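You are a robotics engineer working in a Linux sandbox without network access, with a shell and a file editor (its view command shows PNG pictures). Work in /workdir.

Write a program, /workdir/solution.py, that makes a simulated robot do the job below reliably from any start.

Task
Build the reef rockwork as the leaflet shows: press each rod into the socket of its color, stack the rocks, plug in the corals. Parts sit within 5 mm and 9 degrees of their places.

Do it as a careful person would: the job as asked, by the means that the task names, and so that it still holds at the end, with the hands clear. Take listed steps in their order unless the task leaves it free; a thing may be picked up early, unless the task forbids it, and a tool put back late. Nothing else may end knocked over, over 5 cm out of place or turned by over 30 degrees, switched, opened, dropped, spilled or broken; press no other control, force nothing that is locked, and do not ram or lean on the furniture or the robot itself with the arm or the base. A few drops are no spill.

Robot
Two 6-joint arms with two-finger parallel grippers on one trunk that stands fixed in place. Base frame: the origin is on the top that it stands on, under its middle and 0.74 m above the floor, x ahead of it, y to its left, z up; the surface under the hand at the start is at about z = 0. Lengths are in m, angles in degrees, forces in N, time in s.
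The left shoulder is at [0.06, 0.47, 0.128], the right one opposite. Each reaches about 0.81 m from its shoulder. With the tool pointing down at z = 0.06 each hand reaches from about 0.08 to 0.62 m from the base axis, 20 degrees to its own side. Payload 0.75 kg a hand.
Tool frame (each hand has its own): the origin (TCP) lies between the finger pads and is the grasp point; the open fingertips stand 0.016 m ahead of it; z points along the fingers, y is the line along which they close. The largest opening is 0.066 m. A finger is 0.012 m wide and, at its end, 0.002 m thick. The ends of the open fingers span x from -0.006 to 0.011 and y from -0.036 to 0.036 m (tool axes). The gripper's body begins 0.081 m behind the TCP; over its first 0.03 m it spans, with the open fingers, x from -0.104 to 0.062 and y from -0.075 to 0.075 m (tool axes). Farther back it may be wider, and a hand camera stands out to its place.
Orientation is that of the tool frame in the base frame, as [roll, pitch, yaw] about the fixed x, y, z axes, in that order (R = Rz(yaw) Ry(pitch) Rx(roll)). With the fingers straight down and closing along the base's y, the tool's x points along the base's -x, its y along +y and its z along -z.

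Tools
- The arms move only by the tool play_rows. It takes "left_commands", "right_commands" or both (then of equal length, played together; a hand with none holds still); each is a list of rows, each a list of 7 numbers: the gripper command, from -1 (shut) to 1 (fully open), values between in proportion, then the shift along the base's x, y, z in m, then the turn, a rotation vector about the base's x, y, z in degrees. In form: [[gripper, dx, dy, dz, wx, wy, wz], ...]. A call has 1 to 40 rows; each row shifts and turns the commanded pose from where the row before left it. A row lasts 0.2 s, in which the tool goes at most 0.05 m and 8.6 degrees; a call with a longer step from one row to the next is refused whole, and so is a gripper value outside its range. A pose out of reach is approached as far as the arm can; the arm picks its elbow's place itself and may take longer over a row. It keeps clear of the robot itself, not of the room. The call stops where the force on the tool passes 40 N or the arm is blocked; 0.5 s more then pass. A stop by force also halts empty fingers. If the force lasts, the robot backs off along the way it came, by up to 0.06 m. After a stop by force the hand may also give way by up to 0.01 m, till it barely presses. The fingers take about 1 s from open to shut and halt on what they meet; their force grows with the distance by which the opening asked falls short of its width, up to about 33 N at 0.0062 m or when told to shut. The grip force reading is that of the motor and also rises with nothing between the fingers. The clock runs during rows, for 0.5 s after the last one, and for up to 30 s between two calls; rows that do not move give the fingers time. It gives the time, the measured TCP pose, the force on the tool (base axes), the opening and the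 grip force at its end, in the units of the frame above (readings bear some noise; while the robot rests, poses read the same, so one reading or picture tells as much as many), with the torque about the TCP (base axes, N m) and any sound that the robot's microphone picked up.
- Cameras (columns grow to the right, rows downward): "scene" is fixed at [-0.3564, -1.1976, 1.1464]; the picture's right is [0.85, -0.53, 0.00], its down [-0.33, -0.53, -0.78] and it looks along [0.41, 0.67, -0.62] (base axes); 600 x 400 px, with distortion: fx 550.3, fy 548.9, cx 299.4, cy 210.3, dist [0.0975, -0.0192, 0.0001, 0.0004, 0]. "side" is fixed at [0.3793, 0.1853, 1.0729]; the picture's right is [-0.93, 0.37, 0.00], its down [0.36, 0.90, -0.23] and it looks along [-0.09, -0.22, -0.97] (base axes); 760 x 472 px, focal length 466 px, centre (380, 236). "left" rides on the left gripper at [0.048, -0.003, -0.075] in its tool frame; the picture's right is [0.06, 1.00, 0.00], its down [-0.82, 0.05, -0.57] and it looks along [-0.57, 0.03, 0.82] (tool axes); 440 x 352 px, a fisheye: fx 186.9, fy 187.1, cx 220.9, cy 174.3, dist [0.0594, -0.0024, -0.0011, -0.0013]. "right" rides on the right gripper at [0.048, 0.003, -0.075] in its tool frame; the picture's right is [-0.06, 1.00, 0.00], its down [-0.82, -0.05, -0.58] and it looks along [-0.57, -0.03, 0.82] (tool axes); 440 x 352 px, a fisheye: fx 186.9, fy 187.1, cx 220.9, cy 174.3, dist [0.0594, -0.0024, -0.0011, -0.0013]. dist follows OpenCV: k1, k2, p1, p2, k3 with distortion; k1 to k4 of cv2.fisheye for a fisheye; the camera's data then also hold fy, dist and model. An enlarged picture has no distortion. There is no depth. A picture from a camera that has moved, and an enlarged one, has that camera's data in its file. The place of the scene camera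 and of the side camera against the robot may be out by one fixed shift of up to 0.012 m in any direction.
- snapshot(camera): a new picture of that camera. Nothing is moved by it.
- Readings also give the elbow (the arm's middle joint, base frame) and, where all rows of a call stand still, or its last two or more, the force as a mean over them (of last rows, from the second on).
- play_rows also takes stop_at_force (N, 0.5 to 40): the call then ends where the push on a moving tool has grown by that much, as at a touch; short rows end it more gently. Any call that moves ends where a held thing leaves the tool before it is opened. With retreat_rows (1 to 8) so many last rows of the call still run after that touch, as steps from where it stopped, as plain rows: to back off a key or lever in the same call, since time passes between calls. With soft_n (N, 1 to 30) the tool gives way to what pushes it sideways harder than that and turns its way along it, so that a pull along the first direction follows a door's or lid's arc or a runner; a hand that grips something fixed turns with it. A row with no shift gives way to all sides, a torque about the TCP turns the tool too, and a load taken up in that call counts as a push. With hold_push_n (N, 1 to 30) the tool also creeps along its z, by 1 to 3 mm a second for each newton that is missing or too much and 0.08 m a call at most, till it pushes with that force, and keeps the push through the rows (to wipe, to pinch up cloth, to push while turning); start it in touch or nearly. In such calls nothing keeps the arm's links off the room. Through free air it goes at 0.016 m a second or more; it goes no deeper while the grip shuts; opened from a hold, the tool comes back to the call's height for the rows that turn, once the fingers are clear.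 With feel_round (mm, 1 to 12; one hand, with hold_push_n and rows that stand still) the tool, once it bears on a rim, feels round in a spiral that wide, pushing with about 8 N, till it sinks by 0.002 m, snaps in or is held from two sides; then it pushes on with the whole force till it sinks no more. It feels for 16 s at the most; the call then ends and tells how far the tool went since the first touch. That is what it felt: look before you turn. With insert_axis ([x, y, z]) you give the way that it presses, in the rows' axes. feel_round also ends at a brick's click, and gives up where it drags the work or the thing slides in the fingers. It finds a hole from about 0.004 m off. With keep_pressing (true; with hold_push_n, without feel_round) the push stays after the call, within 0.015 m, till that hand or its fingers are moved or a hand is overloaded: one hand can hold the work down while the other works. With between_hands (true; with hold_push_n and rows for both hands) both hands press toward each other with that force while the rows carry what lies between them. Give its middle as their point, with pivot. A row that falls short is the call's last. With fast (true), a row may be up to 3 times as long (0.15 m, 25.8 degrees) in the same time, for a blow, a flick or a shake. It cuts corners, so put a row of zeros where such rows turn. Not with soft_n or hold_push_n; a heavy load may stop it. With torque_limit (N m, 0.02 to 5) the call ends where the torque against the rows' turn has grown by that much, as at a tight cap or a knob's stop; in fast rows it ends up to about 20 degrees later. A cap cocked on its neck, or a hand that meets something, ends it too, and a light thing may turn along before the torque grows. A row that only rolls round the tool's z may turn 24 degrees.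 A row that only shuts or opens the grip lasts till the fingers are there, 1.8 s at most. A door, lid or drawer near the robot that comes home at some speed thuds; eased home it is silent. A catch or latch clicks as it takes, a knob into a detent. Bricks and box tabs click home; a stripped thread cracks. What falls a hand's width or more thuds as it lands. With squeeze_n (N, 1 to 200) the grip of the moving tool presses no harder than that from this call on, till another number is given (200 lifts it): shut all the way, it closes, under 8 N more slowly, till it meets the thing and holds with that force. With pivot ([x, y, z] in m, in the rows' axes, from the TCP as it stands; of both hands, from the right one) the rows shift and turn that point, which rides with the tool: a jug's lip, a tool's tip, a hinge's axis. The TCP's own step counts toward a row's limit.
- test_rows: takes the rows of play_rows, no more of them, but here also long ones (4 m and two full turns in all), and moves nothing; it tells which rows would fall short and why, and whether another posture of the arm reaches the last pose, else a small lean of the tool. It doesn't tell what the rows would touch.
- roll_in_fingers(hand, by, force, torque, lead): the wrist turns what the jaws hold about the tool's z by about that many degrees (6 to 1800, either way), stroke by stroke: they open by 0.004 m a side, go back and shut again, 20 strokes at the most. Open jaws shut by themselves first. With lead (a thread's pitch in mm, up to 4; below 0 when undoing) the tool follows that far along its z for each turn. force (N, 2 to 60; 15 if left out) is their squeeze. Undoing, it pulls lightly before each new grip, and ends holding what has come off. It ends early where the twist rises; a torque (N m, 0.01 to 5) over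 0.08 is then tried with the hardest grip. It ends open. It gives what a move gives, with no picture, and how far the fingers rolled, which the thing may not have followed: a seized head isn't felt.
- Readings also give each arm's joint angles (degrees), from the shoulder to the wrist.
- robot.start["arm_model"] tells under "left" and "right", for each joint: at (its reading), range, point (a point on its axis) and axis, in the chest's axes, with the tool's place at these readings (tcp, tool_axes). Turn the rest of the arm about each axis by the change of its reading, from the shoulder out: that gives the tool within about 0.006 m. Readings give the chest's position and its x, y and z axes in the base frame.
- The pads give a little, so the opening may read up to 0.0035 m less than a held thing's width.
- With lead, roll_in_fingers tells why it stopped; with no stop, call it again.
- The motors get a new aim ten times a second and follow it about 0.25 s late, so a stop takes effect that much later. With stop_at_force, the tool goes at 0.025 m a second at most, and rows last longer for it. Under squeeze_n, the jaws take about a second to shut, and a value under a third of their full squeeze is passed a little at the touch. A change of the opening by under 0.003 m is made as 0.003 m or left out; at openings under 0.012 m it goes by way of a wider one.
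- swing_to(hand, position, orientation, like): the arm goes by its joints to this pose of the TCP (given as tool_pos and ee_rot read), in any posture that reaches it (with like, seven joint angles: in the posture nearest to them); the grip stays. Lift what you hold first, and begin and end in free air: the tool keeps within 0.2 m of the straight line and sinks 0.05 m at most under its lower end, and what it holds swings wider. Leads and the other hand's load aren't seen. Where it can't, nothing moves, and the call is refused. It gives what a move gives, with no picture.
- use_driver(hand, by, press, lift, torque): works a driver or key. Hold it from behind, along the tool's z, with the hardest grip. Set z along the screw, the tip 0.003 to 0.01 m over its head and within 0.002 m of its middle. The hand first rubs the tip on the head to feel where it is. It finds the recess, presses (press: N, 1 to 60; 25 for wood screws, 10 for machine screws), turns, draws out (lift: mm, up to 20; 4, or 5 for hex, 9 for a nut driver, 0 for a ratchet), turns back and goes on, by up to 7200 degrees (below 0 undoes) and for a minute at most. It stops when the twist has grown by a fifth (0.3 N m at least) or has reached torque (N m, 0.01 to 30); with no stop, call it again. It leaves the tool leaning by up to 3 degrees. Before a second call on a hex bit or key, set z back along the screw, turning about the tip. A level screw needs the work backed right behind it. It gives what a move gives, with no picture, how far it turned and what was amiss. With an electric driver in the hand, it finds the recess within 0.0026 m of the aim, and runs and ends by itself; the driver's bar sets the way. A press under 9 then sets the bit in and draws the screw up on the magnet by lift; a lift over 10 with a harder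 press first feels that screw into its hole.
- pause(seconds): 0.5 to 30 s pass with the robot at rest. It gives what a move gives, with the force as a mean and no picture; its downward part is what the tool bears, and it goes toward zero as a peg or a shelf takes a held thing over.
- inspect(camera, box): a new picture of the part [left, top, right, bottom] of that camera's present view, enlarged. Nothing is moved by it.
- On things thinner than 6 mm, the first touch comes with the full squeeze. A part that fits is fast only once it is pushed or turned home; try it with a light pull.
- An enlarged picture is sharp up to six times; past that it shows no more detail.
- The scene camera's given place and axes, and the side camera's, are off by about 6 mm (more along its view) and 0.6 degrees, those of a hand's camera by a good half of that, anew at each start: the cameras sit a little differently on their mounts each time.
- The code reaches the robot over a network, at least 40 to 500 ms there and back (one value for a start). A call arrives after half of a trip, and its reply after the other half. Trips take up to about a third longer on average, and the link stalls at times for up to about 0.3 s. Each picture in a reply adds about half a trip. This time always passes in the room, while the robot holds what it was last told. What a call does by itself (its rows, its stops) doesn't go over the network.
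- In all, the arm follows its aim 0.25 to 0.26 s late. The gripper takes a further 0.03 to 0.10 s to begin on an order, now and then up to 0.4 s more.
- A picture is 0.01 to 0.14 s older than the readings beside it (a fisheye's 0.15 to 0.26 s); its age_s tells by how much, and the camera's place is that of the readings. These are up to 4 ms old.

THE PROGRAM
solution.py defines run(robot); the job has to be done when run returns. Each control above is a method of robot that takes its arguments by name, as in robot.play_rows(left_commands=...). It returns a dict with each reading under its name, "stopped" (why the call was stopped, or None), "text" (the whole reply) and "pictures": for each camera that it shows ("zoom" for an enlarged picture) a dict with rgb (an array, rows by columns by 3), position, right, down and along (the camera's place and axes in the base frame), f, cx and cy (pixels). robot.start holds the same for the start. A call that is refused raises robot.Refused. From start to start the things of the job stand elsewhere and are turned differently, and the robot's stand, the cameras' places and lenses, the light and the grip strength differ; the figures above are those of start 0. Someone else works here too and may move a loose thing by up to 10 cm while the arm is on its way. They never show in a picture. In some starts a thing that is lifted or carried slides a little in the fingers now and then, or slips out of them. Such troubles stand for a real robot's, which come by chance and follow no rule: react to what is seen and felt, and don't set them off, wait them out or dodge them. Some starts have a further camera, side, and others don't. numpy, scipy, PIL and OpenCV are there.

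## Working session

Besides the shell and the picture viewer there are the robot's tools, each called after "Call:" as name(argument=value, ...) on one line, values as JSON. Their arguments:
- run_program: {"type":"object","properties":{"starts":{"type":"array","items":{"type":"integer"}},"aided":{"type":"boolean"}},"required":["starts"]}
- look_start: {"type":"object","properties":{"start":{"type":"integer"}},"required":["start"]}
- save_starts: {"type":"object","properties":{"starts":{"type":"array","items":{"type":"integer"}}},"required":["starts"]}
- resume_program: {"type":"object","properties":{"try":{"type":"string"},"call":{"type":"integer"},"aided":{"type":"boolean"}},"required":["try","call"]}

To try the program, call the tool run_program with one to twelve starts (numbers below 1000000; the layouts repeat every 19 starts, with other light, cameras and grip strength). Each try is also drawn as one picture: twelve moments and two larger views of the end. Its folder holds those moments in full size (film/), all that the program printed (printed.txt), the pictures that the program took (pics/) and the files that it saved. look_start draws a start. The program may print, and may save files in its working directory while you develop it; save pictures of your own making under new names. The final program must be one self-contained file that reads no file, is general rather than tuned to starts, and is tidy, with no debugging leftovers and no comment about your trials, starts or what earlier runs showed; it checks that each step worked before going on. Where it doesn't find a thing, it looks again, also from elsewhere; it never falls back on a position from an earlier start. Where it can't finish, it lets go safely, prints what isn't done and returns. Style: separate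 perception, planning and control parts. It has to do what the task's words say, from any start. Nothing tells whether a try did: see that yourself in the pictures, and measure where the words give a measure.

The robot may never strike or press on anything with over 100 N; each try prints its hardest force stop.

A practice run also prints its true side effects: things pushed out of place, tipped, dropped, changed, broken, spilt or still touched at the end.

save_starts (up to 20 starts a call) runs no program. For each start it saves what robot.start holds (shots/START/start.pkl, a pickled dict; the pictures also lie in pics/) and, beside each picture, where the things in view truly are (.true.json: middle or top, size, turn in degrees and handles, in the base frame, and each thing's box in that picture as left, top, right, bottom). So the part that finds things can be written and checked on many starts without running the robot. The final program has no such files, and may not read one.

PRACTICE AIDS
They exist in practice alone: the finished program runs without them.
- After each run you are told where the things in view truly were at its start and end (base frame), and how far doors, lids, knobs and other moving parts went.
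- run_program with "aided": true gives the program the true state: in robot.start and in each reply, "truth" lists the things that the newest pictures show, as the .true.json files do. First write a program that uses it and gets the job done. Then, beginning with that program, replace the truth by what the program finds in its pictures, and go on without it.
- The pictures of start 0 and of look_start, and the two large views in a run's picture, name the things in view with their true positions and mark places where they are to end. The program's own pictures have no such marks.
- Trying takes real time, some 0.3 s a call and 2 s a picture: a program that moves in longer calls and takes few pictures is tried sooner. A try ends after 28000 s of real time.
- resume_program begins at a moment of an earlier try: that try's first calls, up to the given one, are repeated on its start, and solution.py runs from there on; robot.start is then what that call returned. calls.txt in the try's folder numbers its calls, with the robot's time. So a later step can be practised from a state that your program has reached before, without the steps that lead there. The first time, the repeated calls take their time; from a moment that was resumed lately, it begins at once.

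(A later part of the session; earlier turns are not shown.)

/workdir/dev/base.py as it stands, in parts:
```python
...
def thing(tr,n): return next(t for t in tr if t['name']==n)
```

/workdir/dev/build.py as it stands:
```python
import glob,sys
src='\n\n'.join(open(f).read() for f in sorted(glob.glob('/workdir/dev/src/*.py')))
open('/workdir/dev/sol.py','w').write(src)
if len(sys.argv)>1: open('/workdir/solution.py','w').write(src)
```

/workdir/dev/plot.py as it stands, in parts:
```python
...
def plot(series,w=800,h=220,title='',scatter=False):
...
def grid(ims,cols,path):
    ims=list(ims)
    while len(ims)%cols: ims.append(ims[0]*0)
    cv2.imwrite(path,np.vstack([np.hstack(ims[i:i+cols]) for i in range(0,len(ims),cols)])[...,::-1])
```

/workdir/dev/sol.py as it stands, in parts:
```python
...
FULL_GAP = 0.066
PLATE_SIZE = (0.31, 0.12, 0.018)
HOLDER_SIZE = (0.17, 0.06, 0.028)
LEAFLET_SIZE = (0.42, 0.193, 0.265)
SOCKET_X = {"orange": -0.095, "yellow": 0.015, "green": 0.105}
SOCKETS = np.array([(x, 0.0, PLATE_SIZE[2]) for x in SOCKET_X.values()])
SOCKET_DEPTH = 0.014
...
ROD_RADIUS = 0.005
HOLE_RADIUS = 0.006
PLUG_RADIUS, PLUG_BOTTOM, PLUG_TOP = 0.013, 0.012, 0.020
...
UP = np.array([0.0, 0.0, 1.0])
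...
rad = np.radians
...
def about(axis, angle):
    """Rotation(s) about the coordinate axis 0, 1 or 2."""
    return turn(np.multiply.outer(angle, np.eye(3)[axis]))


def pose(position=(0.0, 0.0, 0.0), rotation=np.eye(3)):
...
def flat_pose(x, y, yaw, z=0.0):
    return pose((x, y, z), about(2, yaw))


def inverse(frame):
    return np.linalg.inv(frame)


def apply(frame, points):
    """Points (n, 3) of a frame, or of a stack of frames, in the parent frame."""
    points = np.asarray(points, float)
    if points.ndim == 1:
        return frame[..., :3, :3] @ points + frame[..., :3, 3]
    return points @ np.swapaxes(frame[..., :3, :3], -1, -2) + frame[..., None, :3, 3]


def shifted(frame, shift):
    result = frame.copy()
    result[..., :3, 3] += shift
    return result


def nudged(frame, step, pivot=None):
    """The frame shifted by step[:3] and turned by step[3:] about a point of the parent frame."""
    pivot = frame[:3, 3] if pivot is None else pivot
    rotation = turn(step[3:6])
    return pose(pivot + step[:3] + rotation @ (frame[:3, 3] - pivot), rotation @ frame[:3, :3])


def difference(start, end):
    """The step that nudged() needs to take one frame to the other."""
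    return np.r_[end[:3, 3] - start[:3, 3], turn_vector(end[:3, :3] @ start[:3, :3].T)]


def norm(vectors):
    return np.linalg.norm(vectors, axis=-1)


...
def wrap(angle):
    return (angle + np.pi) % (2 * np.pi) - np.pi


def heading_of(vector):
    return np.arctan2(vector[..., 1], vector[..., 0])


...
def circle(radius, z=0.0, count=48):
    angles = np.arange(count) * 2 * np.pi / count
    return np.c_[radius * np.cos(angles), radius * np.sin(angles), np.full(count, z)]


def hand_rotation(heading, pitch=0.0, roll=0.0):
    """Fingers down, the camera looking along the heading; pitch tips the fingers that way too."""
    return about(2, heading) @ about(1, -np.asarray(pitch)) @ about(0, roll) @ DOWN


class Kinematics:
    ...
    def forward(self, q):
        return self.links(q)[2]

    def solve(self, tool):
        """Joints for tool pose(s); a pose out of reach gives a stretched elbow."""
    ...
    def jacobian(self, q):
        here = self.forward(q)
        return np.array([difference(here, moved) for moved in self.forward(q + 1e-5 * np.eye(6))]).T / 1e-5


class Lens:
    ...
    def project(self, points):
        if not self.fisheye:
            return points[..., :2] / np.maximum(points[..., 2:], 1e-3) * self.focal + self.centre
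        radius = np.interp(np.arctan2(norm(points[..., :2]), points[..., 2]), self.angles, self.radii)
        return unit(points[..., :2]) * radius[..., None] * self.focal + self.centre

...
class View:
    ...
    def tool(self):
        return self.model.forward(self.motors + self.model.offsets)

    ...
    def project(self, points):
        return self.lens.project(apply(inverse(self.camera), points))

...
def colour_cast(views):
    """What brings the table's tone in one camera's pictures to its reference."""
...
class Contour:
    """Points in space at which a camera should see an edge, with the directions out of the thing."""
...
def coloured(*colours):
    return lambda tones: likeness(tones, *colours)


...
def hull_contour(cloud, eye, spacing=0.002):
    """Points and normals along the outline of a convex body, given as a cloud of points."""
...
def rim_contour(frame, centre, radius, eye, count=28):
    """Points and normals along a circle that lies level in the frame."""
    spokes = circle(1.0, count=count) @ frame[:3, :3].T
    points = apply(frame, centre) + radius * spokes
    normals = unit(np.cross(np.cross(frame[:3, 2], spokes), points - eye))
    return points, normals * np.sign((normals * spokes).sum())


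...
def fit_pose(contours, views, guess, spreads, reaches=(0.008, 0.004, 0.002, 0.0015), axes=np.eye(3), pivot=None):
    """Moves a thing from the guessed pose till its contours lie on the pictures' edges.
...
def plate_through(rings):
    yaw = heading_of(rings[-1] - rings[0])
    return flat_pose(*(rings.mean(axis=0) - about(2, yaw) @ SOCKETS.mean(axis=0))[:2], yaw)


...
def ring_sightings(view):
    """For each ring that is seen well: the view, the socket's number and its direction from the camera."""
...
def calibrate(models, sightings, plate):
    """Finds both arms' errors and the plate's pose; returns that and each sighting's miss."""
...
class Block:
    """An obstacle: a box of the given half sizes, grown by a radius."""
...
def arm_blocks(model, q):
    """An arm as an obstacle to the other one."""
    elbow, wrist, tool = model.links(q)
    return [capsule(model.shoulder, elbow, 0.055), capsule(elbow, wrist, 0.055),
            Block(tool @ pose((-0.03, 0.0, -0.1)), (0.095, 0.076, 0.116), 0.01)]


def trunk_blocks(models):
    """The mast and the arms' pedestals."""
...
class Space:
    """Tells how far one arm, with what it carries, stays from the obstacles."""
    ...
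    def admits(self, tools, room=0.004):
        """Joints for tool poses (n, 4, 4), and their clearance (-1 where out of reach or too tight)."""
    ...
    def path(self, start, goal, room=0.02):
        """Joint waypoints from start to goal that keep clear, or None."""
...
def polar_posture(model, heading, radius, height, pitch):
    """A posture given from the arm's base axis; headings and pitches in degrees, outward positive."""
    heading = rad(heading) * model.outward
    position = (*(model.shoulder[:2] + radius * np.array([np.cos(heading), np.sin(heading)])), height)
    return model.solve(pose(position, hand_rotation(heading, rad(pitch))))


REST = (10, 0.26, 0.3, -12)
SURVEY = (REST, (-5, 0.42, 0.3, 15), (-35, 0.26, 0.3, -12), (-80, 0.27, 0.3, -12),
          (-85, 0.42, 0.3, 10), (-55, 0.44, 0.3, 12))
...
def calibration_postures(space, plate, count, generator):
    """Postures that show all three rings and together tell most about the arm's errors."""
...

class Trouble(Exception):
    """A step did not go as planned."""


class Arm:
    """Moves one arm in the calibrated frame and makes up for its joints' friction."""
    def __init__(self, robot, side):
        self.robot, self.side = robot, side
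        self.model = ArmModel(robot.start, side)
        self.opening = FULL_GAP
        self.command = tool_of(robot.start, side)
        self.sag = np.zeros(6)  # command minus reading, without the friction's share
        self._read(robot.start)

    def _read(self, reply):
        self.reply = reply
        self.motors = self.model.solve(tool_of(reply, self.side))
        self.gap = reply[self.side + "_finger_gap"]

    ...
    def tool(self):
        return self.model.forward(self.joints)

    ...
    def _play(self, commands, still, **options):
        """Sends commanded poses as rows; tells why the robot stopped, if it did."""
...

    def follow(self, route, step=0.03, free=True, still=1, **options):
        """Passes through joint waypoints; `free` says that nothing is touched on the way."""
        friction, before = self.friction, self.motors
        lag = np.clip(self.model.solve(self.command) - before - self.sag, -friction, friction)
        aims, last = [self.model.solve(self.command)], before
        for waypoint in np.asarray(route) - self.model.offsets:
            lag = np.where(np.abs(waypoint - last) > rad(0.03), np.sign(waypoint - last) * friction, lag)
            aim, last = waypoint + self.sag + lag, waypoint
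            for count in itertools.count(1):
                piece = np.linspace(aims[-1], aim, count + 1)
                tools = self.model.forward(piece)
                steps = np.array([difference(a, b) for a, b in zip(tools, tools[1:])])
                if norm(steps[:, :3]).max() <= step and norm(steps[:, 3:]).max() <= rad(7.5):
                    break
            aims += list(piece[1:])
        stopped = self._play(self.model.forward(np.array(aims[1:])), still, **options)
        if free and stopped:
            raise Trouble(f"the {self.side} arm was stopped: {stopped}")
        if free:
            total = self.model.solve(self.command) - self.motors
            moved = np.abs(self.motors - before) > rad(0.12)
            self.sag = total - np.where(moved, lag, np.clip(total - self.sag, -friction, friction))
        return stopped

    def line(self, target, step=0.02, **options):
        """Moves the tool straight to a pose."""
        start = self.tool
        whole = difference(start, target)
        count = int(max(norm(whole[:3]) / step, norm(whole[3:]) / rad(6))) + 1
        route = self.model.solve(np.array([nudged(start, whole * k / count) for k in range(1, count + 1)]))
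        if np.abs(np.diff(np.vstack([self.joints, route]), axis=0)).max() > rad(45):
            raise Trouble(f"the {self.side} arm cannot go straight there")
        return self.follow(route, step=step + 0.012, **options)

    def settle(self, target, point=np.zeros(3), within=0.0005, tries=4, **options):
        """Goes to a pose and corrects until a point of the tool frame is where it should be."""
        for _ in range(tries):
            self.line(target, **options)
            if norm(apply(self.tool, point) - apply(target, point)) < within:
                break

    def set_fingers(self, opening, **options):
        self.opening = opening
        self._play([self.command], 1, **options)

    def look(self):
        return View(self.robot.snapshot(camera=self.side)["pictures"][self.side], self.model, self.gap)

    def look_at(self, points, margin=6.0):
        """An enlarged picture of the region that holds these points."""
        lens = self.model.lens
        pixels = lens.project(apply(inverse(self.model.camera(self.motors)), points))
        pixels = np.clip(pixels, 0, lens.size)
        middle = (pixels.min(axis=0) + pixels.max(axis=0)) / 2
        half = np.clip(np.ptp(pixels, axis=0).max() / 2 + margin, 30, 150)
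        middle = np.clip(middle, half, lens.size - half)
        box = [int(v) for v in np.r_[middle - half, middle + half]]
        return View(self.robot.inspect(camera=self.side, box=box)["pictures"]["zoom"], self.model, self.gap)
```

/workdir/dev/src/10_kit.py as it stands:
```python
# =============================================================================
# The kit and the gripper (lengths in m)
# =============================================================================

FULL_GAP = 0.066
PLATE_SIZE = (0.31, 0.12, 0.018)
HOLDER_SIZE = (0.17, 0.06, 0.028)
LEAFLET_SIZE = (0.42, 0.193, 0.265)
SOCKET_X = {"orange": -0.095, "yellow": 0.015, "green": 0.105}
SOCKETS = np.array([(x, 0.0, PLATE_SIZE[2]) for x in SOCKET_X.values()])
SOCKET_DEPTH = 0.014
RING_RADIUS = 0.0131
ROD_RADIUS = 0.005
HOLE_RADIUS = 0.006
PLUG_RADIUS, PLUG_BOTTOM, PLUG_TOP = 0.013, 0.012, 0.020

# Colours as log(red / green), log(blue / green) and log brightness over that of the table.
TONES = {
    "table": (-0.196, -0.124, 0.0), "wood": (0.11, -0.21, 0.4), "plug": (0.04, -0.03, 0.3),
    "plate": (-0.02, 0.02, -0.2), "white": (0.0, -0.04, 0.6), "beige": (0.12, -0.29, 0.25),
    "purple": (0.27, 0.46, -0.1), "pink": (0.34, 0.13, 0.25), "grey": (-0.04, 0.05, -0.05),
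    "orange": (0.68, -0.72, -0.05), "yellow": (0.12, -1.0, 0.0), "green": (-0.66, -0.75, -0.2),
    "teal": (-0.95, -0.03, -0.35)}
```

```bash
cd /workdir; cat > dev/src/28_parts.py <<'E'
# =============================================================================
# The things of the job. A thing's frame lies in the middle of its underside.
# =============================================================================

class Thing:
    """Something that stands on the table; its frame is None until it has been found."""

    def __init__(self, name, colour, size):
        self.name, self.colour, self.size = name, colour, np.array(size)
        self.frame = None

    @property
    def height(self):
        return self.size[2]

    @property
    def middle(self):
        return apply(self.frame, UP * self.height / 2)

    def blocks(self):
        return [Block(self.frame @ pose(UP * self.height / 2), self.size / 2)]


class Leaflet(Thing):
    """A card folded like a tent, with its ridge along x."""

    def blocks(self):
        width, depth, height = self.size
        return [Block(self.frame @ pose((0.0, side * depth / 4, height / 2), about(0, side * np.arctan2(depth / 2, height))),
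                      (width / 2, 0.002, np.hypot(depth / 2, height) / 2), 0.005) for side in (-1, 1)]


class Part(Thing):
    """A part of the rockwork; `seat` is its place in the plate's frame."""
    spins = np.zeros(1)

    def __init__(self, name, colour, size, sockets, level):
        super().__init__(name, colour, size)
        self.sockets = sockets
        self.seat = pose((np.mean([SOCKET_X[socket] for socket in sockets]), 0.0, level))
        self.placed = False


class RoundPart(Part):
    """A part whose turn about its own axis does not matter."""
    spins = rad(np.arange(0, 360, 15))

    def blocks(self):
        radius = self.size[0] / 2
        return [Block(self.frame @ pose(UP * (self.height - radius / 2) / 2), (0.0, 0.0, self.height / 2 - 0.75 * radius), radius)]


class Rod(RoundPart):
    opening = 0.036

    def __init__(self, colour, length):
        super().__init__(colour + " rod", colour, (2 * ROD_RADIUS, 2 * ROD_RADIUS, length), [colour],
                         PLATE_SIZE[2] - SOCKET_DEPTH)
        self.cloud = np.vstack([circle(ROD_RADIUS - 0.001), circle(ROD_RADIUS, 0.001),
                                circle(ROD_RADIUS, length - 0.001), circle(ROD_RADIUS - 0.001, length)])
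        self.spheres = np.array([(0.0, 0.0, z, ROD_RADIUS) for z in np.linspace(ROD_RADIUS, length, 10)])

    def contours(self, frame, eye):
        return [Contour(*hull_contour(apply(frame, self.cloud), eye, 0.0015), coloured(self.colour), 0.00025)]


class Coral(RoundPart):
    opening = 0.046

    def __init__(self, name, colour, height, socket, rock_top):
        super().__init__(name, colour, (2 * PLUG_RADIUS, 2 * PLUG_RADIUS, height), [socket], rock_top - PLUG_BOTTOM)
        self.disc = np.vstack([circle(PLUG_RADIUS, PLUG_BOTTOM), circle(PLUG_RADIUS, PLUG_TOP)])
        self.cloud = np.vstack([circle(ROD_RADIUS), self.disc, circle(PLUG_RADIUS, height)])
        self.spheres = np.array([(0.0, 0.0, 0.005, 0.005), (0.0, 0.0, 0.02, 0.013), (0.0, 0.0, height - 0.012, 0.013)])

    def contours(self, frame, eye):
        return [Contour(*hull_contour(apply(frame, self.disc), eye, 0.0015), coloured("plug"), 0.00025)]


class Rock(Part):
    opening = FULL_GAP

    def __init__(self, name, colour, size, sockets, level):
        super().__init__(name, colour, size, sockets, level)
        self.holes = np.array([(SOCKET_X[socket] - self.seat[0, 3], 0.0, self.height) for socket in sockets])
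        self.cloud = np.vstack([circle(0.5 * r, z) * self.size for r, z in ((0.7, 0), (0.95, 0.25), (1, 0.5), (0.95, 0.75), (0.65, 1))])
        radius = self.height / 2
        self.spheres = np.array([(x, y, radius, radius) for x in np.linspace(-1, 1, 7) * (self.size[0] / 2 - radius)
                                 for y in np.array([-1, 1]) * (self.size[1] / 2 - radius)])

    def blocks(self):
        return [Block(self.frame @ pose(UP * self.height / 2), self.size / 2 - 0.014, 0.014)]

    def contours(self, frame, eye):
        return [Contour(*hull_contour(apply(frame, self.cloud), eye), coloured(self.colour), 0.002)] + [
            Contour(*rim_contour(frame, hole, HOLE_RADIUS, eye), dark, 0.0004, 0.004) for hole in self.holes]


def leaflet_parts():
    """The parts in the leaflet's order, each with the height at which it comes to sit."""
    top = dict.fromkeys(SOCKET_X, PLATE_SIZE[2])
    parts = [Rod("orange", 0.1), Rod("yellow", 0.068), Rod("green", 0.082)]
    for name, colour, size, sockets in (
            ("white rock", "white", (0.089, 0.058, 0.042), ["orange"]),
            ("beige rock", "beige", (0.076, 0.056, 0.042), ["yellow"]),
            ("purple rock", "purple", (0.075, 0.053, 0.05), ["green"]),
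            ("long arch rock", "white", (0.168, 0.05, 0.03), ["orange", "yellow"]),
            ("pink rock", "pink", (0.067, 0.048, 0.032), ["orange"]),
            ("grey rock", "grey", (0.06, 0.049, 0.036), ["green"])):
        parts.append(Rock(name, colour, size, sockets, top[sockets[0]]))
        top.update({socket: top[socket] + size[2] for socket in sockets})
    for name, colour, height, socket in (("teal staghorn coral", "teal", 0.055, "orange"),
                                         ("orange polyp coral", "orange", 0.038, "yellow"),
                                         ("green brain coral", "green", 0.043, "green")):
        parts.append(Coral(name, colour, height, socket, top[socket]))
    return parts


class Scene:
    """What is known about where everything is."""

    def __init__(self):
        self.plate = Thing("plate", "plate", PLATE_SIZE)
        self.holders = [Thing("holder", "wood", HOLDER_SIZE) for _ in range(2)]
        self.leaflet = Leaflet("leaflet", "white", LEAFLET_SIZE)
        self.parts = leaflet_parts()

    @property
    def things(self):
        return [self.plate, self.leaflet, *self.holders, *self.parts]

    def blocks(self, without=()):
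        return [block for thing in self.things if thing.frame is not None and thing not in without
                for block in thing.blocks()]

    def move_plate(self, frame):
        """Takes a new pose of the plate, which carries what has been built."""
        for part in self.parts:
            if part.placed:
                part.frame = frame @ inverse(self.plate.frame) @ part.frame
        self.plate.frame = frame
E
cat > dev/src/60_grasps.py <<'E'
# =============================================================================
# Planning: grasps
# =============================================================================

PAD = np.array([0.002, 0.0, 0.008])  # the point between the fingers that bears on a part


def pad_grasp(point, heading, pitch, roll=0.0):
    rotation = hand_rotation(heading, rad(pitch), rad(roll))
    return pose(np.asarray(point) - rotation @ PAD, rotation)


def grasps_of(part):
    """Tool poses in the part's frame, each with a cost."""
    if isinstance(part, Rod):
        return [(pad_grasp((0, 0, part.height - 0.022), 0.0, pitch), abs(pitch - 20) / 40)
                for pitch in (0, 10, 20, 30, 38, 45, 52)]
    if isinstance(part, Coral):
        return [(pad_grasp((0, 0, (PLUG_BOTTOM + PLUG_TOP) / 2 + 0.005), 0.0, pitch), abs(pitch - 20) / 40)
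                for pitch in (0, 10, 20, 30, 38, 45, 52)]
    return [(pad_grasp((0, 0, part.height / 2), heading, pitch, roll), abs(pitch - 5) / 40 + abs(roll) / 10)
            for heading in (0.0, np.pi) for pitch in (-25, -12, 0, 10, 20, 30, 40) for roll in (-8, 0, 8)]


def best_spins(space, part, frame, grasps, rise):
    """For each grasp, the best turn of the part about its axis at this frame and how good it is.

    The hand must be able to go straight up from there by `rise`; where it cannot, the merit is -inf.
    """
    frames = frame @ pose(rotation=about(2, part.spins))
    tools = (frames[None] @ np.array(grasps)[:, None]).reshape(-1, 4, 4)
    clear, slack = np.full(len(tools), 0.015), np.full(len(tools), rad(20))
    for height in np.linspace(0.0, rise, 4):
        live = clear > 0
        q, room = space.admits(shifted(tools[live], height * UP), room=0.001)
        clear[live], slack[live] = np.minimum(clear[live], room), np.minimum(slack[live], space.model.slack(q))
    q = space.model.solve(tools)
    merit = np.where(clear > 0, np.sqrt(np.abs(clear) / 0.015) * 2 + slack / rad(20)
                     - 0.3 * np.abs(q[:, 3]) - 0.1 * np.abs(q[:, 5]), -np.inf).reshape(len(grasps), -1)
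    return frames[merit.argmax(axis=1)], merit.max(axis=1)
E
python3 - <<'E'
s=open('/workdir/dev/src/70_arm.py').read()
i=s.index('    def follow'); j=s.index('    def line')
s=s[:i]+'''    def _aim(self, aims, step, still=1, **options):
        """Commands joint vectors, with as many rows between them as keep the steps short."""
        rows = [self.model.solve(self.command)]
        for aim in aims:
            for count in itertools.count(1):
                piece = np.linspace(rows[-1], aim, count + 1)
                tools = self.model.forward(piece)
                steps = np.array([difference(a, b) for a, b in zip(tools, tools[1:])])
                if norm(steps[:, :3]).max() <= step and norm(steps[:, 3:]).max() <= rad(7.5):
                    break
            rows += list(piece[1:])
        return self._play(self.model.forward(np.array(rows[1:])), still, **options)

    def follow(self, route, step=0.03, free=True, **options):
        """Passes through joint waypoints; `free` says that nothing is touched on the way."""
        friction, before, aims = self.friction, self.motors, []
        for waypoint in np.asarray(route) - self.model.offsets:
            moves = np.abs(waypoint - self.mark) > rad(0.15)
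            self.sense = np.where(moves, np.sign(waypoint - self.mark), self.sense)
            self.mark = np.where(moves, waypoint, self.mark)
            aims.append(waypoint + self.sag + self.sense * friction)
        stopped = self._aim(aims, step, **options)
        if free and stopped:
            raise Trouble(f"the {self.side} arm was stopped: {stopped}")
        if free:
            self.sag += np.where(np.abs(self.motors - before) > rad(3), 0.8, 0.4) * (waypoint - self.motors)
        self.aimed = self.model.forward(route[-1])
        return stopped

'''+s[j:]
i=s.index('    def line'); j=s.index('    def set_fingers')
s=s[:i]+'''    def line(self, target, step=0.02, **options):
        """Moves the tool straight to a pose."""
        whole = difference(self.aimed, target)
        count = int(max(norm(whole[:3]) / step, norm(whole[3:]) / rad(6))) + 1
        route = self.model.solve(np.array([nudged(self.aimed, whole * k / count) for k in range(1, count + 1)]))
        if np.abs(np.diff(np.vstack([self.joints, route]), axis=0)).max() > rad(45):
            raise Trouble(f"the {self.side} arm cannot go straight there")
        return self.follow(route, step=step + 0.012, **options)

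    def settle(self, target, point=np.zeros(3), within=0.0006, tries=6):
        """Brings a point of the tool frame exactly over its place, ready to go straight down.

        The joints stick and slip, so each correction backs them off and brings them in again,
        the way they will turn on the way down.
        """
        goal = self.model.solve(target) - self.model.offsets
        down = np.linalg.solve(self.model.jacobian(goal), np.r_[-0.01 * UP, 0, 0, 0])
        self.line(target)
        for attempt in range(tries):
            miss = apply(self.tool, point) - apply(target, point)
            sense = np.where(np.abs(down) > rad(0.15), np.sign(down), self.sense)
            if norm(miss * (1, 1, 0.5)) < within and np.all(sense == self.sense):
                break
            self.sense, self.mark = sense, goal
            aim, back = goal + self.sag + sense * self.friction, sense * (2 * self.friction + rad(0.5)) + 0.5 * down
            self._aim([aim - share * back for share in (1.0, 1.0, 0.67, 0.33, 0.0)], 0.04)
            self.sag += max(0.35, 0.7 - 0.1 * attempt) * (goal - self.motors)

'''+s[j:]
s=s.replace('''        self._read(robot.start)
''','''        self._read(robot.start)
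        self.sense = np.zeros(6)  # the way each joint last turned, and where it then was
        self.mark = self.motors
        self.aimed = self.tool
''')
s=s.replace('''    def look(self):
''','''    def look(self):
        time.sleep(PICTURE_AGE)
''').replace('''        box = [int(v) for v in np.r_[middle - half, middle + half]]
''','''        box = [int(v) for v in np.r_[middle - half, middle + half]]
        time.sleep(PICTURE_AGE)
''').replace("class Trouble","PICTURE_AGE = 0.4  # a picture lags the readings by less than this\n\n\nclass Trouble")
open('/workdir/dev/src/70_arm.py','w').write(s)
E
cat > dev/src/80_job.py <<'E'
# =============================================================================
# Control: the job
# =============================================================================

UNSURVEYED = [Block(pose((0.3, 0.0, 0.0)), (1.0, 1.0, 0.115)), Block(pose((0.75, 0.0, 0.0)), (0.3, 1.0, 0.24))]


class Builder:
    def __init__(self, robot):
        self.robot = robot
        self.arms = [Arm(robot, side) for side in ("left", "right")]
        self.scene = Scene()
        self.generator = np.random.default_rng(0)
        self.surveyed = False

    def other(self, arm):
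        return self.arms[1 - self.arms.index(arm)]

    def space(self, arm, gap=None, load=None, touched=(), without=()):
        other = self.other(arm)
        blocks = trunk_blocks([each.model for each in self.arms]) + arm_blocks(other.model, other.joints)
        blocks += self.scene.blocks([*touched, *without]) if self.surveyed else UNSURVEYED
        return Space(arm.model, blocks, arm.opening if gap is None else gap, load,
                     [block for thing in touched for block in thing.blocks()])

    def travel(self, arm, goal, **options):
        route = self.space(arm, **options).path(arm.joints, goal)
        if route is None:
            raise Trouble(f"the {arm.side} arm has no free way")
        arm.follow(route[1:])

    def rest(self, arm):
        self.travel(arm, polar_posture(arm.model, *REST))

    def survey_views(self, arm):
        views = []
        for posture in SURVEY:
            self.travel(arm, polar_posture(arm.model, *posture))
            views.append(arm.look())
        return views

    def prepare(self):
        for arm in self.arms:
            self.rest(arm)
        self.views, sightings = [], []
        for arm in self.arms:
            views = self.survey_views(arm)
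            self.views += views
            arm.model.cast = colour_cast(views)
            rings = [rings for rings in map(find_rings, views) if rings is not None]
            plate = plate_through(np.median(rings, axis=0))
            for posture in calibration_postures(self.space(arm), plate, 10, self.generator):
                self.travel(arm, posture)
                sightings += ring_sightings(arm.look_at(apply(plate, SOCKETS), 28))
            self.rest(arm)
        self.sightings = sightings
        self.scene.plate.frame, self.misses = calibrate([arm.model for arm in self.arms], sightings, plate)
        for arm in self.arms:
            arm.aimed = arm.tool
E
cat > dev/harness.py <<'E'
import sys,pickle,traceback; sys.path.insert(0,'/workdir/dev')
import sol
from sol import *
np.set_printoptions(suppress=True,linewidth=170,precision=2)
LOG={'calls':[],'views':[]}
class Spy:
    def __init__(s,r): s.r=r; s.start=r.start; s.Refused=r.Refused; s.truth={t['name']:t for t in r.start.get('truth',[])}; s.n=0
    def __getattr__(s,k):
        f=getattr(s.r,k)
        def g(**kw):
            o=f(**kw); s.n+=1
            for t in o.get('truth',[]) or []: s.truth[t['name']]=t
            return o
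        return g
def truth_frame(t):
    return flat_pose(*t['centre'][:2],rad(t['yaw']),t['centre'][2]-t['size'][2]/2)
def truth_scene(b,robot):
    sc=b.scene
    for p in sc.parts: p.frame=truth_frame(robot.truth[p.name])
    for h,n in zip(sc.holders,('rod holder','frag holder')): h.frame=truth_frame(robot.truth[n])
    if 'leaflet' in robot.truth: sc.leaflet.frame=truth_frame(robot.truth['leaflet'])
    b.surveyed=True
def keep(robot,tag,view,**kw):
    LOG['views'].append(dict(tag=tag,view=view,truth=dict(robot.truth),n=robot.n,**kw)); return view
def dump():
    for d in LOG['views']:
        for k in ('tones','clear'): d['view'].__dict__.pop(k,None)
    pickle.dump(LOG,open('log.pkl','wb'))
def overlay(view,contours,im=None,col=(255,0,0)):
    im=view.rgb.copy() if im is None else im
    for c in contours:
        for p in view.project(c.points): cv2.circle(im,tuple(int(x) for x in np.clip((p-.5)*16,-3e4,3e4)),10,col,-1,cv2.LINE_AA,4)
    return im
E
cat > solution.py <<'E'
import sys; sys.path.insert(0,'/workdir/dev')
from harness import *
def run(robot):
    robot=Spy(robot)
    try: main(robot)
    except Exception: print(traceback.format_exc()[-700:])
    dump()
def main(robot):
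    b=Builder(robot); b.prepare(); truth_scene(b,robot); sc=b.scene
    LOG['sightings']=b.sightings; LOG['survey']=b.views; LOG['truth0']=dict(robot.truth)
    print('misses',np.percentile(b.misses*1e3,[50,90,100]),sc.plate.frame[:2,3]*1e3)
    a=b.arms[0]
    for part in sc.parts[:3]:
        G,C=zip(*grasps_of(part)); goal=sc.plate.frame@part.seat
        sp=b.space(a,gap=part.opening,touched=[part])
        f1,m1=best_spins(sp,part,part.frame,G,.05); f2,m2=best_spins(sp,part,goal,G,.05)
        k=np.argmax(m1+m2-C); g=G[k]; part.frame=f1[k]
        a.set_fingers(part.opening); b.travel(a,a.model.solve(shifted(part.frame@g,.05*UP)))
        v=keep(robot,'pre',a.look_at(apply(part.frame,part.cloud),15),part=part.name,frame=part.frame)
        fit=fit_pose(part.contours,[v],part.frame,(.01,.01,.0005,.005,.005,0)); print(part.name,k,'pre',difference(part.frame,fit.frame)[:3]*1e3,round(fit.agreement,2))
        part.frame=fit.frame; a.line(part.frame@g); a.settle(part.frame@g,within=.001)
        keep(robot,'open',a.look(),part=part.name,frame=part.frame)
        a.set_fingers(0); a._play([a.command],5); held=inverse(a.tool)@part.frame
        keep(robot,'shut',a.look(),part=part.name,frame=part.frame)
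        a.line(shifted(a.aimed,.05*UP),step=.008,free=False); print(' gap',a.gap,'lift err',(a.tool-a.aimed)[:3,3]*1e3)
        load=np.c_[apply(held,part.spheres[:,:3]),part.spheres[:,3]]
        target=f2[k]@inverse(held)
        b.travel(a,a.model.solve(shifted(target,.05*UP)),load=load,without=[part])
        v=keep(robot,'hand',a.look_at(apply(a.tool@held,part.cloud),10),part=part.name,frame=a.tool@held)
        fit=fit_pose(part.contours,[v],v.tool@held,(.003,.001,.003,.02,.08,.02),(.004,.002,.0015),axes=v.tool[:3,:3],pivot=apply(v.tool,PAD))
        h2=inverse(v.tool)@fit.frame; d=difference(held,h2); print(' inhand',d[:3]*1e3,np.degrees(d[3:]),round(fit.agreement,2)); held=h2
        target=f2[k]@inverse(held)
        a.settle(shifted(target,(SOCKET_DEPTH+.003)*UP),held[:3,3])
        keep(robot,'hover',a.look_at(np.array([apply(goal,UP*.014)]),20),part=part.name,frame=a.tool@held)
        for dz in (.017,.010,.004,-.004,-.014,-.024,-.034,-.05):
            st=a.line(shifted(target,dz*UP),step=.004,free=False)
            LOG['calls'].append((a.model.solve(a.command),a.motors,a.reply['left_ft_force'],a.reply['left_wrist_torque']))
            print('  ',dz,(apply(a.tool,held[:3,3])-goal[:3,3])*1e3,a.reply['left_ft_force'],st or '',[l for l in a.reply['text'].split('\n') if 'sound' in l or 'click' in l])
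            if st: break
        keep(robot,'pressed',a.look(),part=part.name); print('  truth',robot.truth[part.name]['centre'],robot.truth[part.name]['tilt'])
        a.aimed=a.tool; a.line(a.tool,free=False); a.set_fingers(part.opening); a._play([a.command],3)
        a.line(shifted(a.aimed,.06*UP)); part.frame=goal; part.placed=True
    b.rest(a)
E
python3 dev/build.py; python3 -c "
import sys; sys.path.insert(0,'dev'); import harness"
```

```text
(no output)
```

Call:
run_program(starts=[19], aided=true)

```text
start 19: the program ran to its end; ended at 289 s after 167 calls; force stops 0; side effects: none; picture: runs/015_start19/film.png
truly, at the start (base frame, m): rock base plate middle [0.242, -0.013, 0.009], turned 70.0 degrees; white rock middle [0.56, -0.303, 0.021], turned 79.0 degrees; beige rock middle [0.15, -0.32, 0.021], turned -23.0 degrees; purple rock middle [0.444, -0.369, 0.025], turned -147.0 degrees; pink rock middle [0.074, 0.281, 0.016], turned 34.0 degrees; grey rock middle [0.416, 0.276, 0.018], turned 1.0 degrees; long arch rock middle [0.427, 0.103, 0.015], turned -96.0 degrees; teal staghorn coral middle [0.428, -0.235, 0.028], turned 28.0 degrees; orange polyp coral middle [0.407, -0.14, 0.019], turned -71.0 degrees; green brain coral middle [0.241, -0.299, 0.013], turned -75.0 degrees; orange rod middle [0.267, 0.337, 0.06], turned -95.0 degrees; yellow rod middle [0.262, 0.282, 0.044], turned -95.0 degrees; green rod middle [0.272, 0.391, 0.051], turned -95.0 degrees; frag holder middle [0.311, -0.286, 0.014], turned -93.0 degrees; leaflet middle [0.582, 0.063, 0.133], turned -88.0 degrees; rod holder middle [0.267, 0.337, 0.014], turned -95.0 degrees
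truly, at the end (base frame, m): rock base plate middle [0.241, -0.013, 0.009], turned 71.0 degrees; white rock middle [0.56, -0.303, 0.021], turned 79.0 degrees; beige rock middle [0.15, -0.32, 0.021], turned -23.0 degrees; purple rock middle [0.444, -0.369, 0.025], turned -147.0 degrees; pink rock middle [0.074, 0.281, 0.016], turned 34.0 degrees; grey rock middle [0.416, 0.276, 0.018], turned 1.0 degrees; long arch rock middle [0.427, 0.103, 0.015], turned -96.0 degrees; teal staghorn coral middle [0.428, -0.235, 0.028], turned 28.0 degrees; orange polyp coral middle [0.407, -0.14, 0.019], turned -71.0 degrees; green brain coral middle [0.241, -0.299, 0.013], turned -75.0 degrees; orange rod middle [0.21, -0.099, 0.057], turned -134.0 degrees; yellow rod middle [0.246, 0.001, 0.04], turned -110.0 degrees; green rod middle [0.276, 0.086, 0.047], turned -106.0 degrees; rod holder middle [0.266, 0.34, 0.014], turned -95.0 degrees; frag holder middle [0.311, -0.286, 0.014], turned -93.0 degrees
misses [0.18 0.26 0.42] [244.87 -14.13]
orange rod 2 pre [ 3.34 -1.17 -0.02] 0.77
 gap 0.0084 lift err [ 2.02  1.99 -0.32]
 inhand [ 0.62 -0.74  0.3 ] [ 0.2   0.12 -0.08] 0.94
   0.017 [-0.21  0.77 15.96] [-0.2, -1.0, 1.1]  []
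   0.01 [-0.31  0.45  9.27] [-0.1, 2.6, 4.1]  []
   0.004 [-0.34 -0.38  5.29] [1.5, -2.1, 0.7]  []
   -0.004 [ 0.01 -1.46  1.1 ] [0.9, 0.4, 5.7]  []
   -0.014 [ 1.29 -8.28  0.23] [0.6, -2.8, 11.2]  []
   -0.024 [ 1.12 -9.86 -0.08] [-0.8, 2.4, 17.0]  []
   -0.034 [  1.33 -11.63  -2.09] [-0.5, 5.7, 20.4]  []
   -0.05 [  2.59 -17.76 -13.41] [1.5, -0.3, 20.0]  []
  truth [0.21, -0.107, 0.057] 6
yellow rod 2 pre [2.9  1.51 0.02] 0.74
 gap 0.0084 lift err [ 1.86 -0.08 -2.07]
 inhand [ 1.25 -1.07 -0.24] [ 0.1  -0.17 -0.01] 0.94
   0.017 [-0.2   0.27 16.74] [1.1, 0.3, 1.9]  []
   0.01 [-0.51  0.8  10.34] [0.8, -0.1, 1.2]  []
   0.004 [-0.58  0.79  4.64] [0.6, 0.3, 1.3]  []
   -0.004 [ 0.42 -1.1   1.77] [0.0, 3.3, 8.1]  []
   -0.014 [ 1.   -2.41  0.31] [-3.0, 10.5, 17.2]  []
   -0.024 [ 2.42 -5.12 -5.61] [-2.2, 8.7, 18.5]  []
   -0.034 [  3.82  -8.25 -12.27] [-1.1, 5.0, 20.4]  []
   -0.05 [  6.36 -14.09 -22.36] [-0.3, 4.2, 26.2]  []
  truth [0.247, 0.001, 0.04] 0
green rod 2 pre [ 1.63  2.96 -0.14] 0.81
 gap 0.0084 lift err [ 1.85  1.42 -1.28]
 inhand [-0.7  -1.13 -0.04] [ 0.15 -0.47 -0.04] 0.98
   0.017 [-0.13  0.31 15.51] [0.3, 1.1, 0.8]  []
   0.01 [ 0.34 -0.5  11.53] [-0.2, 0.6, 4.8]  []
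   0.004 [ 2.13 -3.83 11.52] [-0.7, 1.2, 9.3]  []
   -0.004 [ 1.42 -3.66  1.39] [0.6, 0.8, 10.3]  []
   -0.014 [ 2.36 -4.52  0.67] [-3.5, 8.5, 20.8]  []
   -0.024 [ 4.2  -8.15 -5.53] [-3.9, 7.0, 20.8]  []
   -0.034 [  5.53 -11.16 -13.55] [-1.9, 4.1, 20.3]  []
   -0.05 [  8.04 -16.21 -26.75] [0.3, -0.4, 19.9]  []
  truth [0.277, 0.086, 0.047] 0
```

```bash
cd /workdir; cat > dev/t6.py <<'E'
from harness import *
from plot import *
L=pickle.load(open('/workdir/runs/015_start19/log.pkl','rb')); m=L['views'][0]['view'].model
D=[];T=[]
for c,q,f,t in L['calls']:
    D.append(c-q); T.append(-m.jacobian(q).T@np.r_[f,t])
D=np.array(D);T=np.array(T)
ims=[]
for j in range(6):
    k=np.polyfit(D[:,j],T[:,j],1); print(j,k,np.std(T[:,j]-np.polyval(k,D[:,j])))
    ims.append(plot([(np.degrees(D[i:i+8,j]),T[i:i+8,j]) for i in (0,8,16)],w=440,h=220,title=f'j{j}'))
ims=[np.vstack([ims[0],ims[1]]),np.vstack([ims[2],ims[3]]),np.vstack([ims[4],ims[5]])]
for d in L['views']:
    v=d['view']; p=[p for p in leaflet_parts() if p.name==d['part']][0]
    im=overlay(v,p.contours(d['frame'],v.eye)) if 'frame' in d else v.rgb
    if d['part']!='yellow rod': ims.append(cv2.resize(im,(440,440)))
grid(ims[:3]+ims[3:12],4,'/workdir/dev/m.png')
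E
cd dev; python3 t6.py
```

```text
0 [17.03 -0.16] 0.2822647934163414
1 [238.35  -1.7 ] 1.280334904104009
2 [215.53   3.23] 1.1329437760676546
3 [-7.4   0.12] 0.11080310373872548
4 [65.73  0.53] 0.39785139823747395
5 [0.82 0.02] 0.029060941565052668
```

View /workdir/dev/m.png

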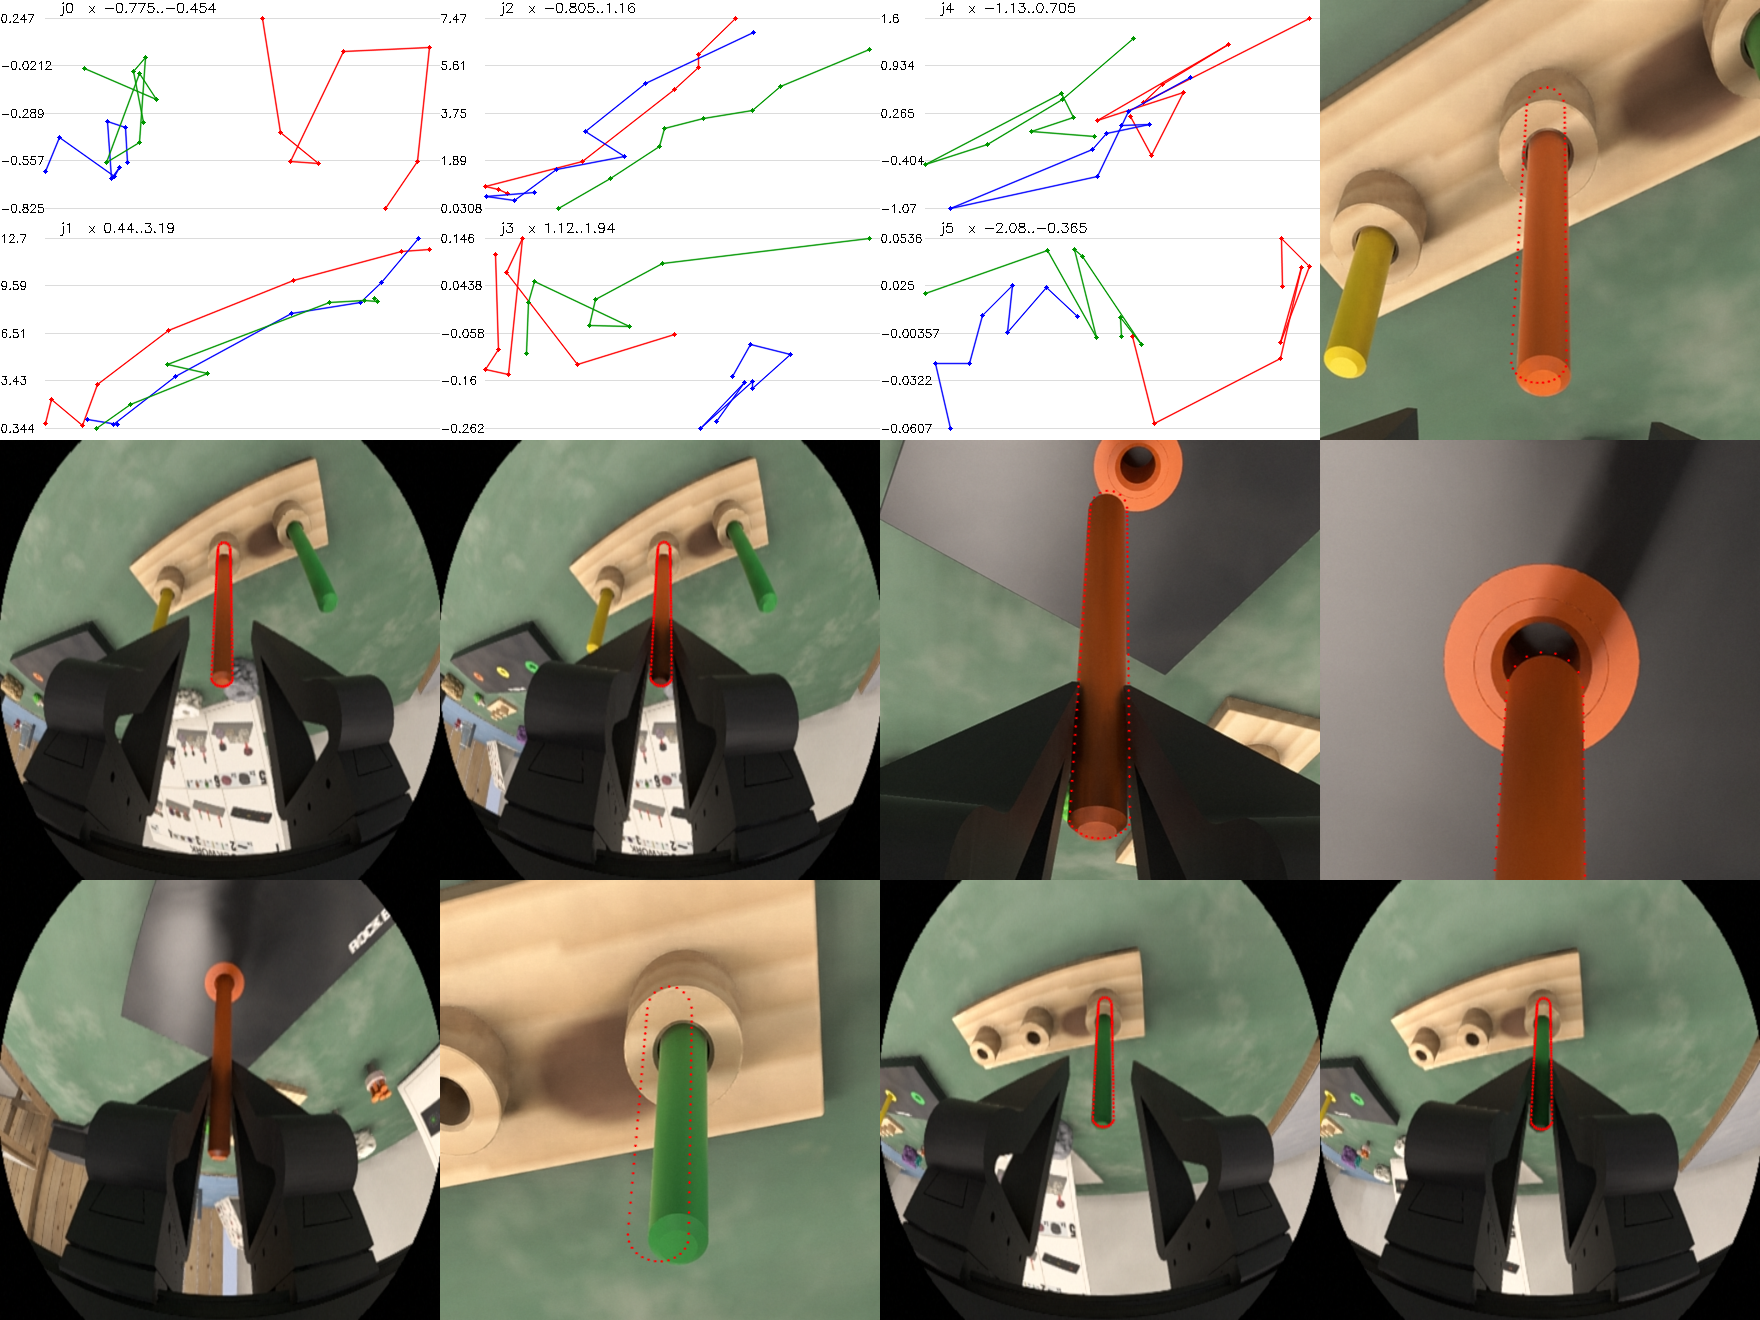

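```bash
cd /workdir
python3 - <<'E'
import re
p='/workdir/dev/src/70_arm.py'; s=open(p).read()
s=s.replace("def follow(self, route, step=0.03, free=True, **options):","def follow(self, route, step=0.03, free=True, bend=0.0, **options):")
s=s.replace("aims.append(waypoint + self.sag + self.sense * friction)","aims.append(waypoint + self.sag + self.sense * friction + bend)")
s=s.replace('''    def set_fingers''','''    def push(self, target, point, force):
        """Aims at a pose and adds what bends the soft joints into a downward force at a point of the tool."""
        q = self.model.solve(target)
        wrench = np.r_[-force * UP, np.cross(target[:3, :3] @ point, -force * UP)]
        return self.follow([q], step=0.008, free=False, bend=self.model.jacobian(q).T @ wrench / STIFFNESS)

    def set_fingers''')
s=s.replace("PICTURE_AGE = 0.4","STIFFNESS = np.array([240.0, 240.0, 215.0, 65.0, 65.0, 65.0])  # of the joints, in N m per radian\nPICTURE_AGE = 0.4")
open(p,'w').write(s)
p='/workdir/dev/src/10_kit.py'; s=open(p).read(); open(p,'w').write(s.replace("SOCKET_DEPTH = 0.014","SOCKET_DEPTH = 0.012"))
s=open('/workdir/solution.py').read()
i=s.index("    a=b.arms[0]")
s=s[:i]+'''    for part in sc.parts:
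        if part.frame is None or robot.truth[part.name]['tilt']>5: continue
        G,C=zip(*grasps_of(part)); goal=sc.plate.frame@part.seat
        rods=[r for r in sc.parts[:3] if r.colour in part.sockets]
        depth=SOCKET_DEPTH if isinstance(part,Rod) else PLUG_BOTTOM if isinstance(part,Coral) else max(r.seat[2,3]+r.height for r in rods)-part.seat[2,3]
        best=None
        for a in b.arms:
            sp=b.space(a,gap=part.opening,touched=[part])
            f1,m1=best_spins(sp,part,part.frame,G,.05); f2,m2=best_spins(sp,part,goal,G,depth+.012)
            k=np.argmax(m1+m2-C); m=(m1+m2-C)[k]
            if best is None or m>best[0]: best=(m,a,G[k],f1[k],f2[k],k)
        m,a,g,part.frame,goal,k=best
        print(part.name,a.side,k,round(m,1),'call',robot.n)
        if m<-10: continue
        if b.other(a).tool[2,3]<.25: b.rest(b.other(a))
        a.set_fingers(part.opening); b.travel(a,a.model.solve(shifted(part.frame@g,.05*UP)))
        v=keep(robot,'pre',a.look_at(apply(part.frame,part.cloud),15),part=part.name,frame=part.frame)
        fit=fit_pose(part.contours,[v],part.frame,(.01,.01,.0005,.005,.005,.01)); e=difference(part.frame,fit.frame)[:2]*1e3
        part.frame=fit.frame; a.line(part.frame@g,free=False); 
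        keep(robot,'open',a.look_at(apply(part.frame,part.cloud),10),part=part.name,frame=part.frame)
        a.set_fingers(0); a._play([a.command],5); held=inverse(a.tool)@part.frame
        keep(robot,'shut',a.look_at(apply(part.frame,part.cloud),10),part=part.name,frame=part.frame)
        a.line(shifted(a.aimed,.05*UP),step=.008,free=False); print(' pre',e,round(fit.agreement,2),'gap',a.gap,end=' ')
        load=np.c_[apply(held,part.spheres[:,:3]),part.spheres[:,3]]
        target=goal@inverse(held)
        b.travel(a,a.model.solve(shifted(target,(depth+.012)*UP)),load=load,without=[part])
        v=keep(robot,'hand',a.look_at(apply(a.tool@held,part.cloud),10),part=part.name,frame=a.tool@held)
        fit=fit_pose(part.contours,[v],v.tool@held,(.003,.002,.001,.01,.01,.03),(.004,.002,.0015),axes=v.tool[:3,:3],pivot=apply(v.tool,PAD))
        h2=inverse(v.tool)@fit.frame; d=difference(held,h2); print('inhand',d[:3]*1e3,np.degrees(d[3:]),round(fit.agreement,2)); held=h2
        target=goal@inverse(held); tip=held[:3,3]
        a.settle(shifted(target,(depth+.003)*UP),tip)
        keep(robot,'hover',a.look(),part=part.name,frame=a.tool@held); t=robot.truth[part.name]
        print(' hover truth-est',(np.array(t['centre'])-apply(a.tool@held,UP*part.height/2))*1e3,t['tilt'],round(np.degrees(wrap(rad(t['yaw'])-heading_of(goal[:3,0])))))
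        force=0; out=[]; top=20 if not isinstance(part,Rock) else 8
        for i in range(40):
            h=apply(a.tool,tip)[2]-goal[2,3]; lead=.004 if h>depth-.006 or h<.012 or force else .012
            a.push(shifted(target,(h-lead)*UP),tip,force); e=(apply(a.tool,tip)-goal[:3,3])*1e3
            extra=[l for l in a.reply['text'].split('\\n') if not any(w in l for w in ('left','right','chest','time_s'))]
            out.append('%d:%.0f(%.1f %.1f %.1f)%s'%(force,a.reply[a.side+'_ft_force'][2],*e,extra or ''))
            if h-e[2]/1e3<.001: force+=4
            if force>top: break
        print('  ',' '.join(out[:3]),'..',' '.join(out[3:][-7:]))
        a.push(a.tool,tip,0); a.set_fingers(part.opening); a._play([a.command],3)
        a.line(shifted(a.aimed,.06*UP),free=False)
        keep(robot,'after',a.look(),part=part.name,frame=goal); t=robot.truth[part.name]; tp=truth_frame(robot.truth['rock base plate'])
        print('   end',(apply(inverse(tp@part.seat),np.array(t['centre']))-UP*part.height/2)*1e3,t['tilt'],t['yaw']-robot.truth['rock base plate']['yaw'])
        part.frame=goal; part.placed=True
    for a in b.arms: b.rest(a)
'''
open('/workdir/solution.py','w').write(s)
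E
python3 dev/build.py
```

```text
(no output)
```

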